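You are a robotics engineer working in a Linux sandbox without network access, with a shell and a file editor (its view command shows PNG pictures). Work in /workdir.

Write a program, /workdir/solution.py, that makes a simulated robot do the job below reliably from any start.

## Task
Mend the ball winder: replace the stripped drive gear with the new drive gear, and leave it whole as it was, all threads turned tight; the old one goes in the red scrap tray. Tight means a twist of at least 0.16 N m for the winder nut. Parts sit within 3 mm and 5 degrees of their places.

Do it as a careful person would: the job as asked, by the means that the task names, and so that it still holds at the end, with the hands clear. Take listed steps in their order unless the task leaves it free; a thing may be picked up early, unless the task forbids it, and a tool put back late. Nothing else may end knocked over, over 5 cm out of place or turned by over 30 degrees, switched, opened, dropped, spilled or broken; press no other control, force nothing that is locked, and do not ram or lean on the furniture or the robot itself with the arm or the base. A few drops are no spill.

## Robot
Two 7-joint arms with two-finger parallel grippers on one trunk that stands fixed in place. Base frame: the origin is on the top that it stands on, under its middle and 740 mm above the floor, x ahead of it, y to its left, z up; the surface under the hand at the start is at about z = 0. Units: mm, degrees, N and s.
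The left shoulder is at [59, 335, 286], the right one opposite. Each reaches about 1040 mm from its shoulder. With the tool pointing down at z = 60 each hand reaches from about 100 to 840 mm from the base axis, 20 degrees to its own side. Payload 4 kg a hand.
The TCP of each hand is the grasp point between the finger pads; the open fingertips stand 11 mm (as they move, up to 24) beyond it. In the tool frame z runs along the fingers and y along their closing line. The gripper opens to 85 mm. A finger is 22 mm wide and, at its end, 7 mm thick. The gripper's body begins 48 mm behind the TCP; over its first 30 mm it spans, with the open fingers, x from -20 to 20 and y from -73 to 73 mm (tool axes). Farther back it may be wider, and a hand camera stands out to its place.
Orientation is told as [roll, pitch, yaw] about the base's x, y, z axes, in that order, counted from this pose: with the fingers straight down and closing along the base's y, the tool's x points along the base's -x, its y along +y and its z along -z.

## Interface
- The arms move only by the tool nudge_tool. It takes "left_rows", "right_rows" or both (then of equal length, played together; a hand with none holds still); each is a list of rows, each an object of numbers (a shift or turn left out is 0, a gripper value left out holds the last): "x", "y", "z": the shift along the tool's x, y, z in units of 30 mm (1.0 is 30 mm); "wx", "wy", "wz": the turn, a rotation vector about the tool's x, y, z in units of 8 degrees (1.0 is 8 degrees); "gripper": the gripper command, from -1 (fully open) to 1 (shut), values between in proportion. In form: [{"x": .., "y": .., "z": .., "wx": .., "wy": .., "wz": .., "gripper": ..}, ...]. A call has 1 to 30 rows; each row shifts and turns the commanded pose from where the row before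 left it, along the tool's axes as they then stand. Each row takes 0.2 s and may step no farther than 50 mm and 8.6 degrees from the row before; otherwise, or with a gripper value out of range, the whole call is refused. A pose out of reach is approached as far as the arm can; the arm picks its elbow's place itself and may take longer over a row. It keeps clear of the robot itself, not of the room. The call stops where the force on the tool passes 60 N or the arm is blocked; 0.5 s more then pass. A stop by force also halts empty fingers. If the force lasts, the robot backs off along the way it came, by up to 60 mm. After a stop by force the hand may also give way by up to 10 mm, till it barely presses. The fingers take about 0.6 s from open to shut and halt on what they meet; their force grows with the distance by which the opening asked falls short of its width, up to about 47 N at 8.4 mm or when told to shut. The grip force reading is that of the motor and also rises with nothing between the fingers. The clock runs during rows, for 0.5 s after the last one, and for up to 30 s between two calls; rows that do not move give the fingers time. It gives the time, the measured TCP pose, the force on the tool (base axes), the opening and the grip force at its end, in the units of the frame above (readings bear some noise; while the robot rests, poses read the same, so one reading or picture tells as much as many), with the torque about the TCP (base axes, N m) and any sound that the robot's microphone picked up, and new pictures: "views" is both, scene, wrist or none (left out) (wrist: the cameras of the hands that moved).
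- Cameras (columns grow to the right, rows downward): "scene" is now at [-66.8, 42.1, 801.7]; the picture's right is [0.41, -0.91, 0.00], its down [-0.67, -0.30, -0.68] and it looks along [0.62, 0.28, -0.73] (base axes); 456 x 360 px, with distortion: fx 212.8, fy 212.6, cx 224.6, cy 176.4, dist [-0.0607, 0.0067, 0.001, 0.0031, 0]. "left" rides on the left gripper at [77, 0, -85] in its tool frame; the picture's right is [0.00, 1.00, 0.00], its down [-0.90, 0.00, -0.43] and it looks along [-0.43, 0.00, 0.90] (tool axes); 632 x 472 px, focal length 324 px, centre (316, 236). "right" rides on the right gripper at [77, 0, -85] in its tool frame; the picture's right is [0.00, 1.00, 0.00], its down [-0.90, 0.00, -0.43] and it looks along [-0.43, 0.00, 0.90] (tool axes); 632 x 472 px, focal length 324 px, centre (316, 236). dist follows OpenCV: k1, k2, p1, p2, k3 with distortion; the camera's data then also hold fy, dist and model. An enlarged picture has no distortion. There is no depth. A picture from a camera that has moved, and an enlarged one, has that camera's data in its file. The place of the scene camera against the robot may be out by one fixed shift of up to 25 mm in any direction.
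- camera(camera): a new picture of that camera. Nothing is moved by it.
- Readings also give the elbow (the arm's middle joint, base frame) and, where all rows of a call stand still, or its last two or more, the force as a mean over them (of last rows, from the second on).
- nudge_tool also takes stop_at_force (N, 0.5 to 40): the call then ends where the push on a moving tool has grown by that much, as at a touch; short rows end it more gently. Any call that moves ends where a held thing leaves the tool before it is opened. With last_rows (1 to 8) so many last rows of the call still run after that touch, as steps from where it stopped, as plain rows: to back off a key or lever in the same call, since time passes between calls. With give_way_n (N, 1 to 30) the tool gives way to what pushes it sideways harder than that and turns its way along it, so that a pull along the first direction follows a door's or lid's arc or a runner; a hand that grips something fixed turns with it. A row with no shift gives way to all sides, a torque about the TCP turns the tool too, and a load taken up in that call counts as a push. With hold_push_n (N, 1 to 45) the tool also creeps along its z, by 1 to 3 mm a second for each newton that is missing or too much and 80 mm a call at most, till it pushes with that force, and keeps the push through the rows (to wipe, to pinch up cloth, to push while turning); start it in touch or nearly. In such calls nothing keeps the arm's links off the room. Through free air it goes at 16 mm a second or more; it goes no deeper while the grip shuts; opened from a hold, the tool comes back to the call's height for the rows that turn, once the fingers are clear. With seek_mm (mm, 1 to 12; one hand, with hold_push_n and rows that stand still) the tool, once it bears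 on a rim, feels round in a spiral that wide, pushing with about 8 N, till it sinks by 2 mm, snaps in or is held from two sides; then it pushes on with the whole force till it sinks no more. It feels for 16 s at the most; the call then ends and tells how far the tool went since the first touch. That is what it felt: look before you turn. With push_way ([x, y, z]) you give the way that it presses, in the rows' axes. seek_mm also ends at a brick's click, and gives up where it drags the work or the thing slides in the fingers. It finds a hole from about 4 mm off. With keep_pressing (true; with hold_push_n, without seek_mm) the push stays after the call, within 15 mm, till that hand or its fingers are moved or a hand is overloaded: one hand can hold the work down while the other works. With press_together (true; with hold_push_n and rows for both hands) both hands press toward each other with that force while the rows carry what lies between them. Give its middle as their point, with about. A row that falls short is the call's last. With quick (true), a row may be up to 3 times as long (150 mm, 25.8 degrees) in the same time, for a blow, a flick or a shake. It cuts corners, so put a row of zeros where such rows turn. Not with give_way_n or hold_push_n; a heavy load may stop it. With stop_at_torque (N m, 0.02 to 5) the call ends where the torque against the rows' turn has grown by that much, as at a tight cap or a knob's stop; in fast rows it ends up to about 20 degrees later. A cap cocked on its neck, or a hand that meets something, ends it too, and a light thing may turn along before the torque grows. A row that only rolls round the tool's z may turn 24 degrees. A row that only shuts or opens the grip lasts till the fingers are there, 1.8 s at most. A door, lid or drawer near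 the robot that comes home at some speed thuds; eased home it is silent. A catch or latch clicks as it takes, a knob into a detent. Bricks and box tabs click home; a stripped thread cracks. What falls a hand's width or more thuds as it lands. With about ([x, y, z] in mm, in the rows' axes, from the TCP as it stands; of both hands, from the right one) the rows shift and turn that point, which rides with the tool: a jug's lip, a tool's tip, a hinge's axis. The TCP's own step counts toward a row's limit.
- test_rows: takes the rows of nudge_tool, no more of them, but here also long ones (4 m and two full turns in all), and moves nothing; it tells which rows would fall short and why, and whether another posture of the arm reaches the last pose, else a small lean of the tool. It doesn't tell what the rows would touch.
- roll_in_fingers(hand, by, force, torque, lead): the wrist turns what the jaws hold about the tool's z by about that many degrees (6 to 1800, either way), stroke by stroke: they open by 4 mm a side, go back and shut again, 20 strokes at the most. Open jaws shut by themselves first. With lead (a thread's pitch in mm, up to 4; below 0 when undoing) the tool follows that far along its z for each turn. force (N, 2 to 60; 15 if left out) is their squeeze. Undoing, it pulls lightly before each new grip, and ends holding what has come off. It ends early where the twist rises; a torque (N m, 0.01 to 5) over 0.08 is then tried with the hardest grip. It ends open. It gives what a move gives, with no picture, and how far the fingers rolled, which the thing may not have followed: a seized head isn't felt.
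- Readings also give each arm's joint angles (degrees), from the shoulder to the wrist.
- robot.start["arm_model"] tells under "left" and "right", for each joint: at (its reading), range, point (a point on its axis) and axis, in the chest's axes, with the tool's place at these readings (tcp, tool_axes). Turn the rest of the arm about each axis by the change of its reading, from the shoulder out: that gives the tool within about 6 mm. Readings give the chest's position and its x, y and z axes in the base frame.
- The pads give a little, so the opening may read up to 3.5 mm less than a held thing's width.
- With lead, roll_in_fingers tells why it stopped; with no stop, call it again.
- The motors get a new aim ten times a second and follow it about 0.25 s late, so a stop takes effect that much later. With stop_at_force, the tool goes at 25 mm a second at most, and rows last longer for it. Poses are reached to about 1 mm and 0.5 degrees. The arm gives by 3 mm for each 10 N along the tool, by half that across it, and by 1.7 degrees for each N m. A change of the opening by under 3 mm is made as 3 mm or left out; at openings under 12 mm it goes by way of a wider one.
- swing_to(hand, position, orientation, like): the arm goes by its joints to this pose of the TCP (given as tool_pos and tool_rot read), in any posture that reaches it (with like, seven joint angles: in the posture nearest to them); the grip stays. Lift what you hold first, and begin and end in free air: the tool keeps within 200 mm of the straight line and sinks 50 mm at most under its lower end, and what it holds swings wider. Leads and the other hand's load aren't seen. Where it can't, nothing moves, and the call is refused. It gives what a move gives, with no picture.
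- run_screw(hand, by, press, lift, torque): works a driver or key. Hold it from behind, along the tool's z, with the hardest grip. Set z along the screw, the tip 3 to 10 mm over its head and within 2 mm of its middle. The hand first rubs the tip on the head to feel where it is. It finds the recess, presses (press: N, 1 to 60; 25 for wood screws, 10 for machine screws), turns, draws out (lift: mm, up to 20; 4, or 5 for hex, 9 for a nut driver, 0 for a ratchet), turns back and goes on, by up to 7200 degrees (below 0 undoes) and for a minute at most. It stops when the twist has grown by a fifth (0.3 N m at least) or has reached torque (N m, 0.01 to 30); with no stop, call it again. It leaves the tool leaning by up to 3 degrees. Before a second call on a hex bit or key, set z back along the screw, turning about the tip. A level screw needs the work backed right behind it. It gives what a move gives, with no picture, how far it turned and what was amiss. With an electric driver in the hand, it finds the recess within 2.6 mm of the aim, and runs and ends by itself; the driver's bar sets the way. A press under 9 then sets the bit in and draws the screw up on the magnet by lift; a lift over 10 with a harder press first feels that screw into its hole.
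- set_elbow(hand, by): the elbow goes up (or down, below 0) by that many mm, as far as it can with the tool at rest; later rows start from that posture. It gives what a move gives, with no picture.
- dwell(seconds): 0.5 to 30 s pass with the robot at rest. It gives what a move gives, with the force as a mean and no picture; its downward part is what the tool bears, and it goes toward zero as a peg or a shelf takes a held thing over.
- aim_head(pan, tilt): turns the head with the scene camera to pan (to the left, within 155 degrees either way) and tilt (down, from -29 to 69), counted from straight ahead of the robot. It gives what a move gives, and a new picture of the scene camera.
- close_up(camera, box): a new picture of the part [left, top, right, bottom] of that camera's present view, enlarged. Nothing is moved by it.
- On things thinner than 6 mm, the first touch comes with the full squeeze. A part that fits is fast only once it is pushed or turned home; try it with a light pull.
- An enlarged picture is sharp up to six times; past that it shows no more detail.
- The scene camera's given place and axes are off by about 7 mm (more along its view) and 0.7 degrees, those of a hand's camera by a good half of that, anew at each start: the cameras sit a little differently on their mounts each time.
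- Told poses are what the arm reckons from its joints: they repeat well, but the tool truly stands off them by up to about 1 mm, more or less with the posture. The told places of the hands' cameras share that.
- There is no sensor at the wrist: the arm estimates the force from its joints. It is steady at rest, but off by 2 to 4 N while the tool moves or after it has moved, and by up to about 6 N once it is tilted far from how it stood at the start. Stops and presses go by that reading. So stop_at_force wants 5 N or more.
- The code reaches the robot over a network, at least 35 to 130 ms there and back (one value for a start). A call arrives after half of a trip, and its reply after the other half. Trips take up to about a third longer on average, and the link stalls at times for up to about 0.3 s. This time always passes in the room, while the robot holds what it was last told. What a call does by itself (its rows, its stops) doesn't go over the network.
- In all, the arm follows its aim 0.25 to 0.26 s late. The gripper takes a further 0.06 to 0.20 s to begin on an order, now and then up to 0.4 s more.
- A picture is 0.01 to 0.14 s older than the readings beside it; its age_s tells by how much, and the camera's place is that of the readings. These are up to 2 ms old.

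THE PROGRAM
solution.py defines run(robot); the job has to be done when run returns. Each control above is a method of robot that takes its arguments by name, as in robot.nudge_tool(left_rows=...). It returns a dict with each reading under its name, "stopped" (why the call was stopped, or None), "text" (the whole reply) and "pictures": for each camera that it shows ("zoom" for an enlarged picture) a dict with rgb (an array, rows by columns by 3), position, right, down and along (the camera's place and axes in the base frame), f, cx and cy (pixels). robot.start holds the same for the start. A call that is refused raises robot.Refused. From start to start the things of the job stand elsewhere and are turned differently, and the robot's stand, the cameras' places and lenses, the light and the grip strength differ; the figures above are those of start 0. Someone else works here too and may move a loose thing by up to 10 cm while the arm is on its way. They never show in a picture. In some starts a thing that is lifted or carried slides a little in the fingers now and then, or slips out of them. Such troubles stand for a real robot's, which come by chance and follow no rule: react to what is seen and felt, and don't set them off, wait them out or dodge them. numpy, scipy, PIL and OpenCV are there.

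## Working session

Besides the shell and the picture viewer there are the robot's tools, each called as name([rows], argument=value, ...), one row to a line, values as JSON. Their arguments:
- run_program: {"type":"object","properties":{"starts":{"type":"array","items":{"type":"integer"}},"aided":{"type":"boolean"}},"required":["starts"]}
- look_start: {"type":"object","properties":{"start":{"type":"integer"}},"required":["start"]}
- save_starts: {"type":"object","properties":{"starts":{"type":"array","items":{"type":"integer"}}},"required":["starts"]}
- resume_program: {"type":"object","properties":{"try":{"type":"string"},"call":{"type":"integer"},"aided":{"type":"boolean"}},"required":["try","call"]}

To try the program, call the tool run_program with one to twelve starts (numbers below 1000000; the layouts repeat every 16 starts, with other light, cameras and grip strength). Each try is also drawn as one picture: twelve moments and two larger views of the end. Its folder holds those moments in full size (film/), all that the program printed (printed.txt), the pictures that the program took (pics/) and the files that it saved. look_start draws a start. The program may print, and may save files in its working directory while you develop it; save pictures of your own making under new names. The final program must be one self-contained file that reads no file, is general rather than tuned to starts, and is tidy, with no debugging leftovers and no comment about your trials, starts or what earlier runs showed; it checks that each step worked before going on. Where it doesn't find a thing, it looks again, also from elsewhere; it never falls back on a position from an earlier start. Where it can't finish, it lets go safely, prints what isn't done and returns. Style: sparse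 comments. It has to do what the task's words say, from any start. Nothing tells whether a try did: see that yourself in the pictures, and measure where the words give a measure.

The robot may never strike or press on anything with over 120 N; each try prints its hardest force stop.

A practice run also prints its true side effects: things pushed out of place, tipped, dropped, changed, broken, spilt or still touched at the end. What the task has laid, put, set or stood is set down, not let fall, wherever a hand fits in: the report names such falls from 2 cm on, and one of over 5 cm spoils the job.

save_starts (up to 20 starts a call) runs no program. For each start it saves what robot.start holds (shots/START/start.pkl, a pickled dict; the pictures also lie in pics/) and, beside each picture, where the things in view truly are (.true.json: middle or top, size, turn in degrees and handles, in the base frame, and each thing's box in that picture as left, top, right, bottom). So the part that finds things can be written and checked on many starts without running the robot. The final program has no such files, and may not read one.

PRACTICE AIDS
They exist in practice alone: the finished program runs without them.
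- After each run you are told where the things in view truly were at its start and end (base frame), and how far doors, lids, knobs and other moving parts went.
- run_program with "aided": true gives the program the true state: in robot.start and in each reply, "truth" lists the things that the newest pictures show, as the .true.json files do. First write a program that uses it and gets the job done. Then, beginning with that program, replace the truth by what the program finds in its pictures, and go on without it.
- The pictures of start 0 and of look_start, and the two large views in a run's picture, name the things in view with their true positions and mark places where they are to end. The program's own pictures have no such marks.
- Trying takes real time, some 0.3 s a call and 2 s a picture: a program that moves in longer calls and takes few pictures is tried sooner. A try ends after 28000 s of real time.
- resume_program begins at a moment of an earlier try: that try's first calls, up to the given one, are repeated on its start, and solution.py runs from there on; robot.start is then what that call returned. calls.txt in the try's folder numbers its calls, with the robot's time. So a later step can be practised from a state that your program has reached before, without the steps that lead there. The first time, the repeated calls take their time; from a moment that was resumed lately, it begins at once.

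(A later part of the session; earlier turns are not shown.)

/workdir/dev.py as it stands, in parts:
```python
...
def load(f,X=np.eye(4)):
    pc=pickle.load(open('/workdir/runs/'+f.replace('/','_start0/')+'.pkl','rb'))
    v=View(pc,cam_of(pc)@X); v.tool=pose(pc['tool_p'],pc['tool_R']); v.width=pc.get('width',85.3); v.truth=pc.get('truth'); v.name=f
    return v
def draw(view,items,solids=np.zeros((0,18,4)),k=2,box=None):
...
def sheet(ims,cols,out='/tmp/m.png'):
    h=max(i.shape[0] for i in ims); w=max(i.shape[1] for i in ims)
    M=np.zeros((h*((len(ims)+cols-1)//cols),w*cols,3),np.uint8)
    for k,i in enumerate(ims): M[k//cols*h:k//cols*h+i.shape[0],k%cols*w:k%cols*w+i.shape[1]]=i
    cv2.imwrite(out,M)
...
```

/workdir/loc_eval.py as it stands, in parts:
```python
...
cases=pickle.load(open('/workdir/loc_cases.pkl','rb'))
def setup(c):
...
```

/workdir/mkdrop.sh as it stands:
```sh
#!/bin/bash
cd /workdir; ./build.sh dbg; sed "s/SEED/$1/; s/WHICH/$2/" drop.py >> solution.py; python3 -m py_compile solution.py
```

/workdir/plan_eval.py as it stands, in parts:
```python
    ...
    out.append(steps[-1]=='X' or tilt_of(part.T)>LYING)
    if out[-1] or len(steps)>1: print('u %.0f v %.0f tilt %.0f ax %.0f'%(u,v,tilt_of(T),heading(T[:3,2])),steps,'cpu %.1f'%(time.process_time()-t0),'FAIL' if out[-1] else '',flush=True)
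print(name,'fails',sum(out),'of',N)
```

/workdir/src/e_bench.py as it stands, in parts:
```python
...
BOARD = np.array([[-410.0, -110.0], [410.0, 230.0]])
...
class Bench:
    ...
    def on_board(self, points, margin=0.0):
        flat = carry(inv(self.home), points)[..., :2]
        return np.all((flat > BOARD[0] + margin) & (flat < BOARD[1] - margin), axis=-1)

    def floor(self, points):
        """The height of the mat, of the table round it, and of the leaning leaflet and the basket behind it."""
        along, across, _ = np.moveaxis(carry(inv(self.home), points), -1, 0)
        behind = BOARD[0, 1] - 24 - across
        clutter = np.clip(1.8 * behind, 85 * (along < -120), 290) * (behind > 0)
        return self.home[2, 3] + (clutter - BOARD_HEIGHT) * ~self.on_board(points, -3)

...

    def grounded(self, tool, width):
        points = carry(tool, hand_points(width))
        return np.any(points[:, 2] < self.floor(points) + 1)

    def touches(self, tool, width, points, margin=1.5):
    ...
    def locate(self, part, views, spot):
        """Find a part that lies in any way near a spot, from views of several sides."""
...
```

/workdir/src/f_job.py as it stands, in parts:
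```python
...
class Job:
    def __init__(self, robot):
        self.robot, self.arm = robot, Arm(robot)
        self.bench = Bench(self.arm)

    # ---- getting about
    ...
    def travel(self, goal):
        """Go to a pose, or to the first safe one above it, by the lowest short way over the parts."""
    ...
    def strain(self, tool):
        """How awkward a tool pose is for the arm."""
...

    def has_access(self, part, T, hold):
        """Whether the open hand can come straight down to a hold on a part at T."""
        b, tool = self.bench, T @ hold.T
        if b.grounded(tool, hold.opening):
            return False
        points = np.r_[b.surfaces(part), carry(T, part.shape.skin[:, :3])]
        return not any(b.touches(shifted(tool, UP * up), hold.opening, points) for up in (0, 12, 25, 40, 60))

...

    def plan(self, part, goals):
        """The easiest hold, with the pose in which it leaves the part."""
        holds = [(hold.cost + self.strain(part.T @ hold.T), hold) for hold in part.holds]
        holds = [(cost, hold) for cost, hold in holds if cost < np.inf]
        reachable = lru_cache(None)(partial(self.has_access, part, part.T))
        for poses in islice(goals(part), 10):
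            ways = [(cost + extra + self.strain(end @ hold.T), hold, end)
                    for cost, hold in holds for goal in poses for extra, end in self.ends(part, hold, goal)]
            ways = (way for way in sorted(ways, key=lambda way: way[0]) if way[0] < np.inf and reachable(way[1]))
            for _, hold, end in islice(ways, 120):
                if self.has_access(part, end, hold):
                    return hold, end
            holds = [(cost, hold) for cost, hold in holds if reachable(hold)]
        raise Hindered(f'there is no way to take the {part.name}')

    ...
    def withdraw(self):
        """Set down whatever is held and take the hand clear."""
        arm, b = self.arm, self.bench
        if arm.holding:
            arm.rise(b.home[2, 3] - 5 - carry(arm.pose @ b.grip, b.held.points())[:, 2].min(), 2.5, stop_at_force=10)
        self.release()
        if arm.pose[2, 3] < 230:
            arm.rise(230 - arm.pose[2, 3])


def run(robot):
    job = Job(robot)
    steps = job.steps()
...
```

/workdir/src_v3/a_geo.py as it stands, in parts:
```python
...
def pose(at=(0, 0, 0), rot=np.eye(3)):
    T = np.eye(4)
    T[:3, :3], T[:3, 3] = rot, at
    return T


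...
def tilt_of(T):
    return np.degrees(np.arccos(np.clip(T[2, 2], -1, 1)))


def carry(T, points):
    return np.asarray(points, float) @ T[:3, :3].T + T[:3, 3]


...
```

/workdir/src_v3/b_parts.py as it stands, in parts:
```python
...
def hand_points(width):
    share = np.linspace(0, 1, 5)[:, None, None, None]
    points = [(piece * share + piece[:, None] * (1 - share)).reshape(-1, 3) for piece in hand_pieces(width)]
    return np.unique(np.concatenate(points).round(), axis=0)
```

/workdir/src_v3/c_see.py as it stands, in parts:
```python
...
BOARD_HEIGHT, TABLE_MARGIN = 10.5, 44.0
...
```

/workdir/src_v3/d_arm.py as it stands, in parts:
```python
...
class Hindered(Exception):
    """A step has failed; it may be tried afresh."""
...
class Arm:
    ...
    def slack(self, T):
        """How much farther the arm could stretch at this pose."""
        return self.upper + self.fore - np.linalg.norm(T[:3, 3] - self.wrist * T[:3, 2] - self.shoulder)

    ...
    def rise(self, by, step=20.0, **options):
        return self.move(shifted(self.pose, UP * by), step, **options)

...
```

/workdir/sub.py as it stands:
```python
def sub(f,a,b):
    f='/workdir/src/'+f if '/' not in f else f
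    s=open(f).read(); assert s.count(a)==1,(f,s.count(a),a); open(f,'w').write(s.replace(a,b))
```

```bash
cd /workdir && sed -i 's/if out\[-1\] or len(steps)>1: print/if out[-1] or len(steps)>1 or len(sys.argv)>3: print/' plan_eval.py && (timeout 280 python3 plan_eval.py bobbin 24 all > /tmp/a.txt & python3 loc_eval.py 11 31 32 33 34 36 45 46 47 48 49 50 51 53 54 62 65 75 78 > /tmp/b.txt; wait); cat /tmp/a.txt /tmp/b.txt; cat > /tmp/t3.py <<'EOF'
__name__='x'
exec(open('/workdir/loc_eval.py').read())
j,b,part,views,spot,tr=setup(cases[13]); b.locate(part,views,spot)
hold,end=j.plan(part,j.free_places); print(j.W(part.T),hold.opening,180-tilt_of(part.T@hold.T),j.W(end),j.arm.slack(part.T@hold.T))
EOF
python3 /tmp/t3.py
```

```text
u 14 v 202 tilt 0 ax 0 ['0(o53,s25)'] cpu 0.4 
u -92 v 209 tilt 106 ax -48 ['0(o53,s43)'] cpu 2.5 
u 47 v 141 tilt 106 ax 131 ['0(o53,s48)'] cpu 2.0 
u 13 v 132 tilt 106 ax -37 ['22(o53,s16)'] cpu 1.7 
u 106 v 108 tilt 106 ax -21 ['22(o53,s22)'] cpu 1.2 
u 117 v 171 tilt 106 ax 80 ['22(o53,s22)'] cpu 1.3 
u 76 v 162 tilt 106 ax -13 ['22(o53,s22)'] cpu 1.3 
u 52 v 151 tilt 0 ax 0 ['0(o53,s25)'] cpu 0.3 
u 136 v 159 tilt 106 ax 148 ['0(o53,s48)'] cpu 1.5 
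u -66 v 138 tilt 106 ax -14 ['22(o53,s16)'] cpu 1.7 
u -14 v -97 tilt 0 ax 0 ['0(o53,s25)'] cpu 0.3 
u -26 v 122 tilt 106 ax 65 ['0(o53,s43)'] cpu 1.8 
u -63 v 136 tilt 0 ax 0 ['0(o53,s25)'] cpu 0.4 
u 92 v 146 tilt 106 ax 125 ['0(o53,s48)'] cpu 1.5 
u 12 v 144 tilt 0 ax 0 ['0(o53,s25)'] cpu 0.4 
u -103 v 125 tilt 106 ax 51 ['0(o53,s40)'] cpu 1.8 
u -70 v 164 tilt 0 ax 0 ['0(o53,s25)'] cpu 0.4 
u -80 v 216 tilt 106 ax 40 ['0(o53,s40)'] cpu 1.0 
u -54 v 131 tilt 106 ax 69 ['0(o53,s40)'] cpu 2.0 
u -77 v 186 tilt 106 ax 19 ['0(o53,s40)'] cpu 0.7 
u 42 v 151 tilt 106 ax 41 ['22(o53,s22)'] cpu 0.9 
u 42 v 171 tilt 0 ax 0 ['0(o53,s25)'] cpu 0.3 
u -54 v 143 tilt 106 ax 0 ['12(o53,s31)'] cpu 1.2 
u -117 v 207 tilt 106 ax -171 ['12(o53,s34)'] cpu 1.2 
bobbin fails 0 of 24
11 024_start1 100 bobbin absent False err 181.5 tilt 0/109 axis -112 cpu 4.8 -0.15 
31 024_start2 96 bobbin there True err 0.9 tilt 17/17 axis 135 cpu 7.3 0.68 
32 024_start2 101 bobbin there True err 1.1 tilt 17/17 axis 135 cpu 16.1 0.72 
33 024_start2 105 bobbin there True err 1.1 tilt 17/17 axis 135 cpu 15.6 0.72 
34 024_start2 109 bobbin there True err 0.8 tilt 17/17 axis 135 cpu 5.3 0.73 
36 024_start4 8 bobbin there True err 0.5 tilt 106/106 axis 137 cpu 43.1 0.46 
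45 024_start4 93 nut there True err 0.5 tilt 90/90 axis -90 cpu 7.3 0.62 
46 024_start4 97 nut absent False err 9.1 tilt 90/90 axis -90 cpu 12.9 0.21 
47 024_start4 101 nut there True err 0.7 tilt 91/90 axis -90 cpu 4.7 0.60 
48 024_start4 105 nut there True err 0.6 tilt 90/90 axis -90 cpu 4.3 0.63 
49 024_start4 109 nut there True err 0.5 tilt 90/90 axis -90 cpu 4.0 0.62 
50 024_start4 113 nut there True err 0.5 tilt 91/90 axis -90 cpu 6.3 0.60 
51 024_start4 117 nut there True err 0.3 tilt 90/90 axis -90 cpu 5.5 0.62 
53 024_start4 125 nut there True err 0.7 tilt 90/90 axis -90 cpu 3.5 0.61 
54 024_start4 129 nut absent False err 1.8 tilt 130/90 axis -20 cpu 14.6 0.26 
62 024_start4 159 nut absent False err 347.4 tilt 91/90 axis -45 cpu 13.9 0.33 
65 024_start4 170 nut there True err 0.6 tilt 90/90 axis -90 cpu 7.3 0.57 
75 024_start4 209 nut there True err 0.6 tilt 91/90 axis -90 cpu 7.5 0.62 
78 024_start4 221 nut there True err 0.6 tilt 91/90 axis -90 cpu 3.7 0.59 Traceback (most recent call last):
  File "/tmp/t3.py", line 4, in <module>
    hold,end=j.plan(part,j.free_places); print(j.W(part.T),hold.opening,180-tilt_of(part.T@hold.T),j.W(end),j.arm.slack(part.T@hold.T))
             ~~~~~~^^^^^^^^^^^^^^^^^^^^
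  File "/workdir/src/f_job.py", line 215, in plan
    raise Hindered(f'there is no way to take the {part.name}')
x.Hindered: there is no way to take the bobbin
```

```bash
cd /workdir && cat > /tmp/t3.py <<'EOF'
__name__='x'
exec(open('/workdir/loc_eval.py').read())
j,b,part,views,spot,tr=setup(cases[13]); b.locate(part,views,spot)
print(j.W(part.T),inv(b.home)[:3,:3]@part.T[:3,2])
for lee in (24,34,44,54,64,84):
    def floor(points):
        along, across, _ = np.moveaxis(carry(inv(b.home), points), -1, 0)
        behind = BOARD[0, 1] - lee - across
        clutter = np.clip(1.8 * behind, 85 * (along < -120), 290) * (behind > 0)
        return b.home[2, 3] + (clutter - BOARD_HEIGHT) * ~b.on_board(points, -3)
    b.floor=floor
    try: hold,end=j.plan(part,j.free_places); print(lee,hold.opening,180-tilt_of(part.T@hold.T),j.W(end),j.arm.slack(part.T@hold.T))
    except Hindered: print(lee,'no',sum(j.strain(part.T@h.T)<np.inf for h in part.holds))
sheet([draw(v,[(part.shape,part.T)],k=1) for v in views],3)
EOF
python3 /tmp/t3.py
```

```text
[ 112.11 -132.76   28.1    36.88 -102.27  -11.26] [-0.93 -0.19 -0.32]
24 no 76
34 no 76
44 no 76
54 no 76
64 53 33.495244849660594 [ 93.25 153.9    7.27  14.5   -0.   119.49] 57.004424809948546
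84 53 33.495244849660594 [ 93.25 153.9    7.27  14.5   -0.   119.49] 57.004424809948546
```

View /tmp/m.png

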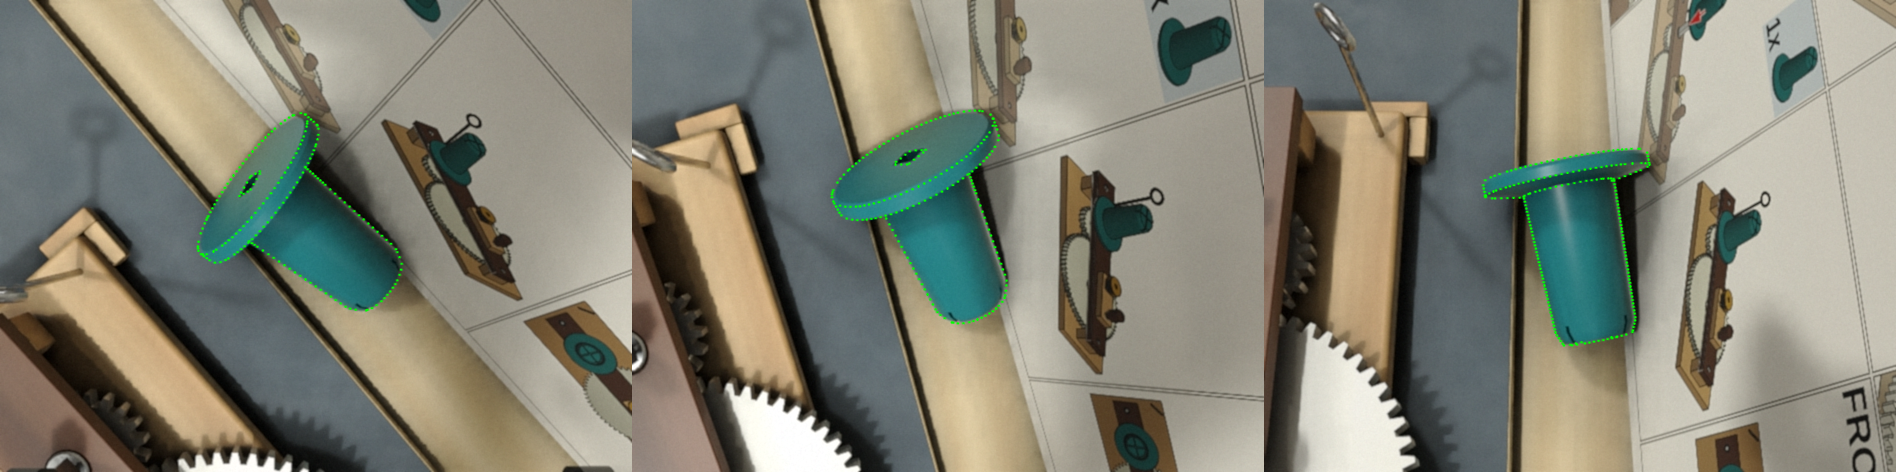

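```bash
cd /workdir && cat > /tmp/e.py <<'EOF'
exec(open('/workdir/sub.py').read())
sub('e_bench.py','    def floor(self, points):','    def floor(self, points, leeway=0):')
sub('e_bench.py','behind = BOARD[0, 1] - 24 - across','behind = BOARD[0, 1] - 24 - leeway - across')
sub('e_bench.py','''    def grounded(self, tool, width):
        points = carry(tool, hand_points(width))
        return np.any(points[:, 2] < self.floor(points) + 1)
''','''    def grounded(self, tool, width, leeway):
        points = carry(tool, hand_points(width))
        return np.any(points[:, 2] < self.floor(points, leeway) + 1)
''')
sub('f_job.py','''    def has_access(self, part, T, hold):''','''    def has_access(self, part, T, hold, leeway=0):''')
sub('f_job.py','b.grounded(tool, hold.opening)','b.grounded(tool, hold.opening, leeway)')
sub('f_job.py','''    def plan(self, part, goals):
        """The easiest hold, with the pose in which it leaves the part."""''','''    def plan(self, part, goals, leeway=0):
        """The easiest hold, with the pose in which it leaves the part; as a last resort a finger may brush the leaflet."""''')
sub('f_job.py','partial(self.has_access, part, part.T))','partial(self.has_access, part, part.T, leeway=leeway))')
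sub('f_job.py','''        raise Hindered(f'there is no way to take the {part.name}')
''','''        if leeway < 40:
            return self.plan(part, goals, leeway + 20)
        raise Hindered(f'there is no way to take the {part.name}')
''')
sub('f_job.py','''        self.bench = Bench(self.arm)
''','''        self.bench, self.rest = Bench(self.arm), self.arm.pose
''')
sub('f_job.py','''            arm.rise(230 - arm.pose[2, 3])
''','''            arm.rise(230 - arm.pose[2, 3])
        if b.home is not None:
            with suppress(Hindered):
                self.travel(self.rest)
''')
EOF
python3 /tmp/e.py; python3 - <<'EOF'
import pickle
for k in range(16):
    s=pickle.load(open('/workdir/shots/%d/start.pkl'%k,'rb')); print(k,s['left_tool_pos'],s['left_tool_rot'],s['right_tool_pos'])
EOF
./mkdrop.sh 101 "range(20)"
```

```text
0 [353.7, 472.0, 360.3] [0.0, 0.0, 0.0] [364.1, -257.5, 244.1]
1 [436.2, 580.0, 291.2] [0.0, 0.0, 0.0] [363.4, -258.1, 244.3]
2 [424.9, 463.7, 323.8] [0.0, 0.0, 0.0] [363.8, -257.8, 244.2]
3 [351.3, 519.4, 348.0] [0.0, 0.0, 0.0] [364.5, -257.7, 244.0]
4 [425.5, 482.7, 316.6] [0.0, -0.1, 0.0] [364.2, -257.5, 244.4]
5 [404.5, 609.0, 289.6] [0.0, 0.0, 0.0] [363.9, -257.5, 244.3]
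6 [410.1, 528.5, 270.8] [0.0, 0.0, 0.1] [364.1, -257.4, 244.2]
7 [446.1, 640.4, 284.4] [0.0, 0.0, 0.0] [364.2, -257.6, 244.2]
8 [430.5, 475.8, 329.9] [0.0, -0.2, -0.1] [364.2, -256.8, 244.3]
9 [430.3, 456.3, 347.5] [0.0, -0.1, 0.0] [364.3, -258.0, 244.5]
10 [433.4, 450.4, 262.7] [0.0, -0.1, 0.0] [363.4, -256.8, 243.7]
11 [385.0, 464.0, 318.9] [-0.1, 0.0, 0.0] [364.0, -257.4, 244.1]
12 [411.0, 629.5, 304.8] [0.0, 0.0, -0.1] [363.8, -257.5, 244.2]
13 [429.8, 601.2, 319.2] [0.0, 0.0, 0.0] [364.0, -257.7, 244.1]
14 [389.9, 474.3, 334.7] [0.0, 0.0, 0.0] [364.0, -257.4, 244.5]
15 [440.1, 540.5, 325.3] [-0.1, 0.0, -0.1] [363.9, -258.1, 244.3]
1749 solution.py
```

run_program(starts=[6,11,13], aided=true)

```text
start 6: the program ran to its end; ended at 721 s after 407 calls; force stops 0; side effects: none; picture: runs/026_start6/film.png
truly, at the start (base frame, mm): new drive gear middle [909.0, 629.0, 34.0], turned 101.0 degrees; winder bridge middle [693.0, 453.0, 57.0], turned -135.0 degrees; winder crank middle [656.0, 415.0, 88.0], turned -135.0 degrees; winder bobbin middle [742.0, 502.0, 103.0], turned -135.0 degrees; winder nut middle [672.0, 431.0, 86.0], turned -135.0 degrees; stripped drive gear middle [672.0, 431.0, 54.0], turned -135.0 degrees; red scrap tray top [488.0, 247.0, 15.0], turned 45.0 degrees; winder board middle [651.0, 495.0, 11.0], turned -135.0 degrees; ball winder base middle [693.0, 453.0, 70.0], turned -135.0 degrees; scrap tray middle [488.0, 247.0, 22.0], turned -135.0 degrees
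truly, at the end (base frame, mm): new drive gear middle [672.0, 432.0, 54.0], turned 45.0 degrees; winder bridge middle [437.0, 389.0, 17.0], turned -135.0 degrees; winder crank middle [544.0, 573.0, 34.0], turned -136.0 degrees; winder bobbin middle [658.0, 630.0, 49.0], turned -135.0 degrees; winder nut middle [579.0, 509.0, 19.0], turned 139.0 degrees; stripped drive gear middle [489.0, 247.0, 38.0], turned 177.0 degrees; red scrap tray top [488.0, 248.0, 15.0], turned 45.0 degrees; winder board middle [651.0, 495.0, 11.0], turned -135.0 degrees; ball winder base middle [693.0, 453.0, 70.0], turned -135.0 degrees; scrap tray middle [488.0, 248.0, 22.0], turned -135.0 degrees
83.02] roll 0 slack 331 cpu 132.3
 673.2    conv bridge True score 0.74 seen 213 paint 0.85 share 1.00 [-225.96  136.15   -0.42    0.     -0.09    0.13]
 673.2    search bridge True ERR [ 0.2   0.99 -0.14] yaw 0.2 tilt 180
 673.2 PICK bridge
bridge: there is no way to take the bridge; trying again
 673.2 RECOVER bridge
 673.2    release width 84.9
 678.2 FIND bridge
 680.2 LOOK L63 [-256.92  160.    283.22] roll 0 slack 331 cpu 134.9
 680.2    conv bridge True score 0.76 seen 212 paint 0.86 share 1.00 [-226.16  136.14   -0.4     0.     -0.09    0.14]
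 680.2    search bridge True ERR [ 0.    0.98 -0.11] yaw 0.2 tilt 180
 680.2 PICK bridge
bridge: there is no way to take the bridge; trying again
 680.2 RECOVER bridge
 680.2    release width 84.9
 685.0 FIND bridge
 687.1 LOOK L64 [-257.34  159.86  283.32] roll -0 slack 332 cpu 137.4
 687.1    conv bridge True score 0.75 seen 212 paint 0.86 share 1.00 [-226.16  136.21   -0.27    0.01   -0.09    0.13]
 687.1    search bridge True ERR [-0.    1.04  0.01] yaw 0.2 tilt 180
 687.1 PICK bridge
bridge: there is no way to take the bridge; trying again
 687.1 RECOVER bridge
 687.1    release width 84.9
 691.9 FIND bridge
 693.9 LOOK L65 [-257.63  159.57  283.52] roll 0 slack 331 cpu 139.9
 693.9    conv bridge True score 0.75 seen 212 paint 0.85 share 1.00 [-225.77  135.92   -0.34    0.     -0.1     0.13]
 693.9    search bridge True ERR [ 0.39  0.75 -0.05] yaw 0.2 tilt 180
 693.9 PICK bridge
bridge: there is no way to take the bridge; trying again
 693.9 RECOVER bridge
 693.9    release width 84.9
 698.7 FIND bridge
 700.7 LOOK L66 [-257.41  159.36  282.82] roll 0 slack 333 cpu 142.4
 700.7    conv bridge True score 0.75 seen 211 paint 0.85 share 1.00 [-225.9   136.07   -0.47    0.     -0.1     0.08]
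 700.7    search bridge True ERR [ 0.26  0.91 -0.18] yaw 0.1 tilt 180
 700.7 PICK bridge
bridge: there is no way to take the bridge; trying again
 700.7 RECOVER bridge
 700.7    release width 84.9
 705.5 FIND bridge
 707.5 LOOK L67 [-256.78  159.43  282.92] roll 0 slack 332 cpu 144.9
 707.5    conv bridge True score 0.76 seen 213 paint 0.85 share 1.00 [-225.59  136.     -0.36    0.     -0.1     0.18]
 707.5    search bridge True ERR [ 0.57  0.84 -0.08] yaw 0.2 tilt 180
 707.5 PICK bridge
bridge: there is no way to take the bridge; trying again
Stopped: the bridge could not be moved to its place. Not done: fit the bridge; fit the crank; fit and tighten the nut; fit the bobbin; check the tray.
 707.5    release width 84.9

start 11: the program ran to its end; ended at 881 s after 374 calls; force stops 0; side effects: none; picture: runs/026_start11/film.png
truly, at the start (base frame, mm): new drive gear middle [840.0, 711.0, 34.0], turned 95.0 degrees; winder bridge middle [693.0, 453.0, 57.0], turned -135.0 degrees; winder crank middle [656.0, 415.0, 88.0], turned -135.0 degrees; winder bobbin middle [742.0, 502.0, 103.0], turned -135.0 degrees; winder nut middle [672.0, 431.0, 86.0], turned -135.0 degrees; stripped drive gear middle [672.0, 431.0, 54.0], turned -135.0 degrees; red scrap tray top [488.0, 247.0, 15.0], turned 45.0 degrees; scrap tray middle [488.0, 247.0, 22.0], turned -135.0 degrees; winder board middle [651.0, 495.0, 11.0], turned -135.0 degrees; ball winder base middle [693.0, 453.0, 70.0], turned -135.0 degrees
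truly, at the end (base frame, mm): new drive gear middle [840.0, 711.0, 34.0], turned 95.0 degrees; winder bridge middle [411.0, 382.0, 17.0], turned -135.0 degrees; winder crank middle [544.0, 573.0, 34.0], turned 14.0 degrees; winder bobbin middle [658.0, 629.0, 49.0], turned 135.0 degrees; winder nut middle [581.0, 509.0, 19.0], turned -4.0 degrees; stripped drive gear middle [649.0, 403.0, 94.0], turned -137.0 degrees; red scrap tray top [488.0, 247.0, 15.0], turned 45.0 degrees; scrap tray middle [488.0, 247.0, 22.0], turned -135.0 degrees; winder board middle [651.0, 495.0, 11.0], turned -135.0 degrees; ball winder base middle [693.0, 452.0, 70.0], turned -135.0 degrees
 [-52.63  -0.29  64.64  34.96 -25.77 -85.44] mounted False spot [-67.  -2.] ERR [-1.01  0.05 -0.96] yaw 4.5 tilt 39
 706.5 PICK stripped drive gear
stripped drive gear: there is no way to take the stripped drive gear; trying again
 706.5 RECOVER stripped drive gear
 706.5    release width 85.3
 739.0 FIND stripped drive gear
 739.0 EXAMINE stripped drive gear
 742.1 LOOK L58 [-99.5   23.72 233.4 ] roll 0 slack 200 cpu 492.7
 747.4 LOOK L59 [-66.51  92.78 213.2 ] roll 120 slack 202 cpu 492.9
 752.5 LOOK L60 [-202.13   -3.31  185.6 ] roll 49 slack 329 cpu 493.1
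 752.5    winder 0.43 1600 [-1.14  0.13  0.31 -0.04 -0.05 -0.04]
 752.5    locate stripped drive gear True [-52.72  -0.16  63.92  34.69 -25.72 -85.43] mounted False spot [-67.  -3.] ERR [-1.04  0.22 -1.62] yaw 4.5 tilt 39
 752.5 PICK stripped drive gear
stripped drive gear: there is no way to take the stripped drive gear; trying again
 752.5 RECOVER stripped drive gear
 752.5    release width 85.3
 784.9 FIND stripped drive gear
 784.9 EXAMINE stripped drive gear
 788.2 LOOK L61 [-100.    23.5  233.4] roll -0 slack 200 cpu 563.3
 793.4 LOOK L62 [-66.37  93.06 212.5 ] roll 120 slack 204 cpu 563.5
 798.7 LOOK L63 [-202.41   -3.31  186.1 ] roll 48 slack 330 cpu 563.7
 798.7    winder 0.43 1603 [-1.07  0.21  0.59 -0.04 -0.05  0.01]
 798.7    locate stripped drive gear True [-52.77  -0.18  64.66  35.11 -25.82 -85.36] mounted False spot [-67.  -2.] ERR [-1.19  0.13 -0.98] yaw 4.6 tilt 39
 798.7 PICK stripped drive gear
stripped drive gear: there is no way to take the stripped drive gear; trying again
 798.7 RECOVER stripped drive gear
 798.7    release width 85.3
 831.1 FIND stripped drive gear
 831.1 EXAMINE stripped drive gear
 834.2 LOOK L64 [-99.71  22.66 232.9 ] roll 0 slack 200 cpu 622.4
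 839.5 LOOK L65 [-66.73  93.28 213.9 ] roll 120 slack 201 cpu 622.6
 844.5 LOOK L66 [-201.85   -3.31  185.7 ] roll 49 slack 330 cpu 622.7
 844.5    winder 0.39 1594 [-0.89  0.27  0.2  -0.04 -0.   -0.07]
 844.5    locate stripped drive gear True [-52.83  -0.22  64.59  34.86 -25.8  -85.46] mounted False spot [-67.  -2.] ERR [-1.19  0.14 -1.  ] yaw 4.4 tilt 39
 844.5 PICK stripped drive gear
stripped drive gear: there is no way to take the stripped drive gear; trying again
Stopped: the stripped drive gear could not be moved to its place. Not done: put the stripped gear in the tray; fit the new drive gear; fit the bridge; fit the crank; fit and tighten the nut; fit the bobbin; check the tray.
 844.5    release width 85.3

start 13: the program ran to its end; ended at 975 s after 455 calls; force stops 0; side effects: none; picture: runs/026_start13/film.png
truly, at the start (base frame, mm): new drive gear middle [914.0, 628.0, 34.0], turned 105.0 degrees; winder bridge middle [693.0, 453.0, 57.0], turned -135.0 degrees; winder crank middle [656.0, 415.0, 88.0], turned -135.0 degrees; winder bobbin middle [742.0, 502.0, 103.0], turned -135.0 degrees; winder nut middle [672.0, 431.0, 86.0], turned -135.0 degrees; stripped drive gear middle [672.0, 431.0, 54.0], turned -135.0 degrees; red scrap tray top [488.0, 247.0, 15.0], turned 45.0 degrees; winder board middle [651.0, 495.0, 11.0], turned -135.0 degrees; ball winder base middle [693.0, 453.0, 70.0], turned -135.0 degrees
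truly, at the end (base frame, mm): new drive gear middle [672.0, 431.0, 54.0], turned 135.0 degrees; winder bridge middle [517.0, 418.0, 31.0], turned -140.0 degrees; winder crank middle [545.0, 572.0, 34.0], turned -135.0 degrees; winder bobbin middle [658.0, 630.0, 49.0], turned 75.0 degrees; winder nut middle [579.0, 511.0, 19.0], turned -33.0 degrees; stripped drive gear middle [487.0, 247.0, 38.0], turned -99.0 degrees; red scrap tray top [487.0, 247.0, 15.0], turned 45.0 degrees; scrap tray middle [487.0, 247.0, 22.0], turned -135.0 degrees; winder board middle [651.0, 495.0, 11.0], turned -135.0 degrees; ball winder base middle [693.0, 452.0, 70.0], turned -135.0 degrees
 joint 6, 7 at its end (1 is at the shoulder); short by 4.0 mm and 8.0 degrees)']
 851.2 LOOK L72 [-163.68  163.97  221.35] roll 62 slack 230 cpu 320.9
 854.9 LOOK L73 [-269.09   90.89  197.55] roll 46 slack 400 cpu 321.0
 854.9    winder 0.60 1731 [ 0.26 -0.16  0.74  0.03 -0.   -0.09]
 854.9    locate bridge True [-148.24   95.35   17.44  -52.      2.31   -4.78] mounted False spot [-148.  100.] ERR [0.92 0.08 0.48] yaw -0.1 tilt 53
 854.9 PICK bridge
bridge: there is no way to take the bridge; trying again
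 854.9 RECOVER bridge
 854.9    release width 84.8
 887.3 FIND bridge
 887.3 EXAMINE bridge
 890.1 LOOK L74 [-181.7   123.59  233.65] roll -0 slack 305 cpu 359.1
 893.1    STOP None  F [-0.4, 0.6, -0.8] g 84.8  ['left hand out of reach, approached as far as the arm can: row 10 (row 10: joint 6, 7 at its end (1 is at the shoulder); short by 4.0 mm and 8.0 degrees)']
 894.1 LOOK L75 [-164.53  164.67  221.45] roll 62 slack 231 cpu 359.3
 897.8 LOOK L76 [-268.24   90.33  197.25] roll 47 slack 398 cpu 359.5
 897.8    winder 0.62 1747 [ 0.37 -1.02  0.31  0.02 -0.02 -0.24]
 897.8    locate bridge True [-148.2    94.96   16.7   -51.86    2.25   -4.83] mounted False spot [-148.  100.] ERR [ 0.96 -0.32 -0.24] yaw -0.2 tilt 53
 897.8 PICK bridge
bridge: there is no way to take the bridge; trying again
 897.8 RECOVER bridge
 897.8    release width 84.8
 930.2 FIND bridge
 930.2 EXAMINE bridge
 933.2 LOOK L77 [-181.91  122.81  232.75] roll -0 slack 305 cpu 395.7
 936.0    STOP None  F [0.1, 0.7, -0.5] g 84.8  ['left hand out of reach, approached as far as the arm can: row 10 (row 10: joint 6, 7 at its end (1 is at the shoulder); short by 3.0 mm and 5.0 degrees)']
 937.1 LOOK L78 [-163.04  163.05  221.75] roll 62 slack 227 cpu 395.9
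 940.7 LOOK L79 [-268.95   89.76  197.45] roll 46 slack 400 cpu 396.0
 940.7    winder 0.62 1730 [ 0.4  -0.56  0.41  0.01 -0.03 -0.12]
 940.7    locate bridge True [-148.14   95.11   16.46  -51.83    2.27   -4.8 ] mounted False spot [-148.  100.] ERR [ 1.02 -0.17 -0.49] yaw -0.2 tilt 53
 940.7 PICK bridge
bridge: there is no way to take the bridge; trying again
Stopped: the bridge could not be moved to its place. Not done: fit the bridge; fit the crank; fit and tighten the nut; fit the bobbin; check the tray.
 940.7    release width 84.8
 974.8    STOP None  F [-0.8, 0.6, -0.1] g 84.8  ['left hand out of reach, approached as far as the arm can: row 5 (row 5: joint 6, 7 at its end (1 is at the shoulder); short by 6.0 mm and 4.0 degrees)']
```

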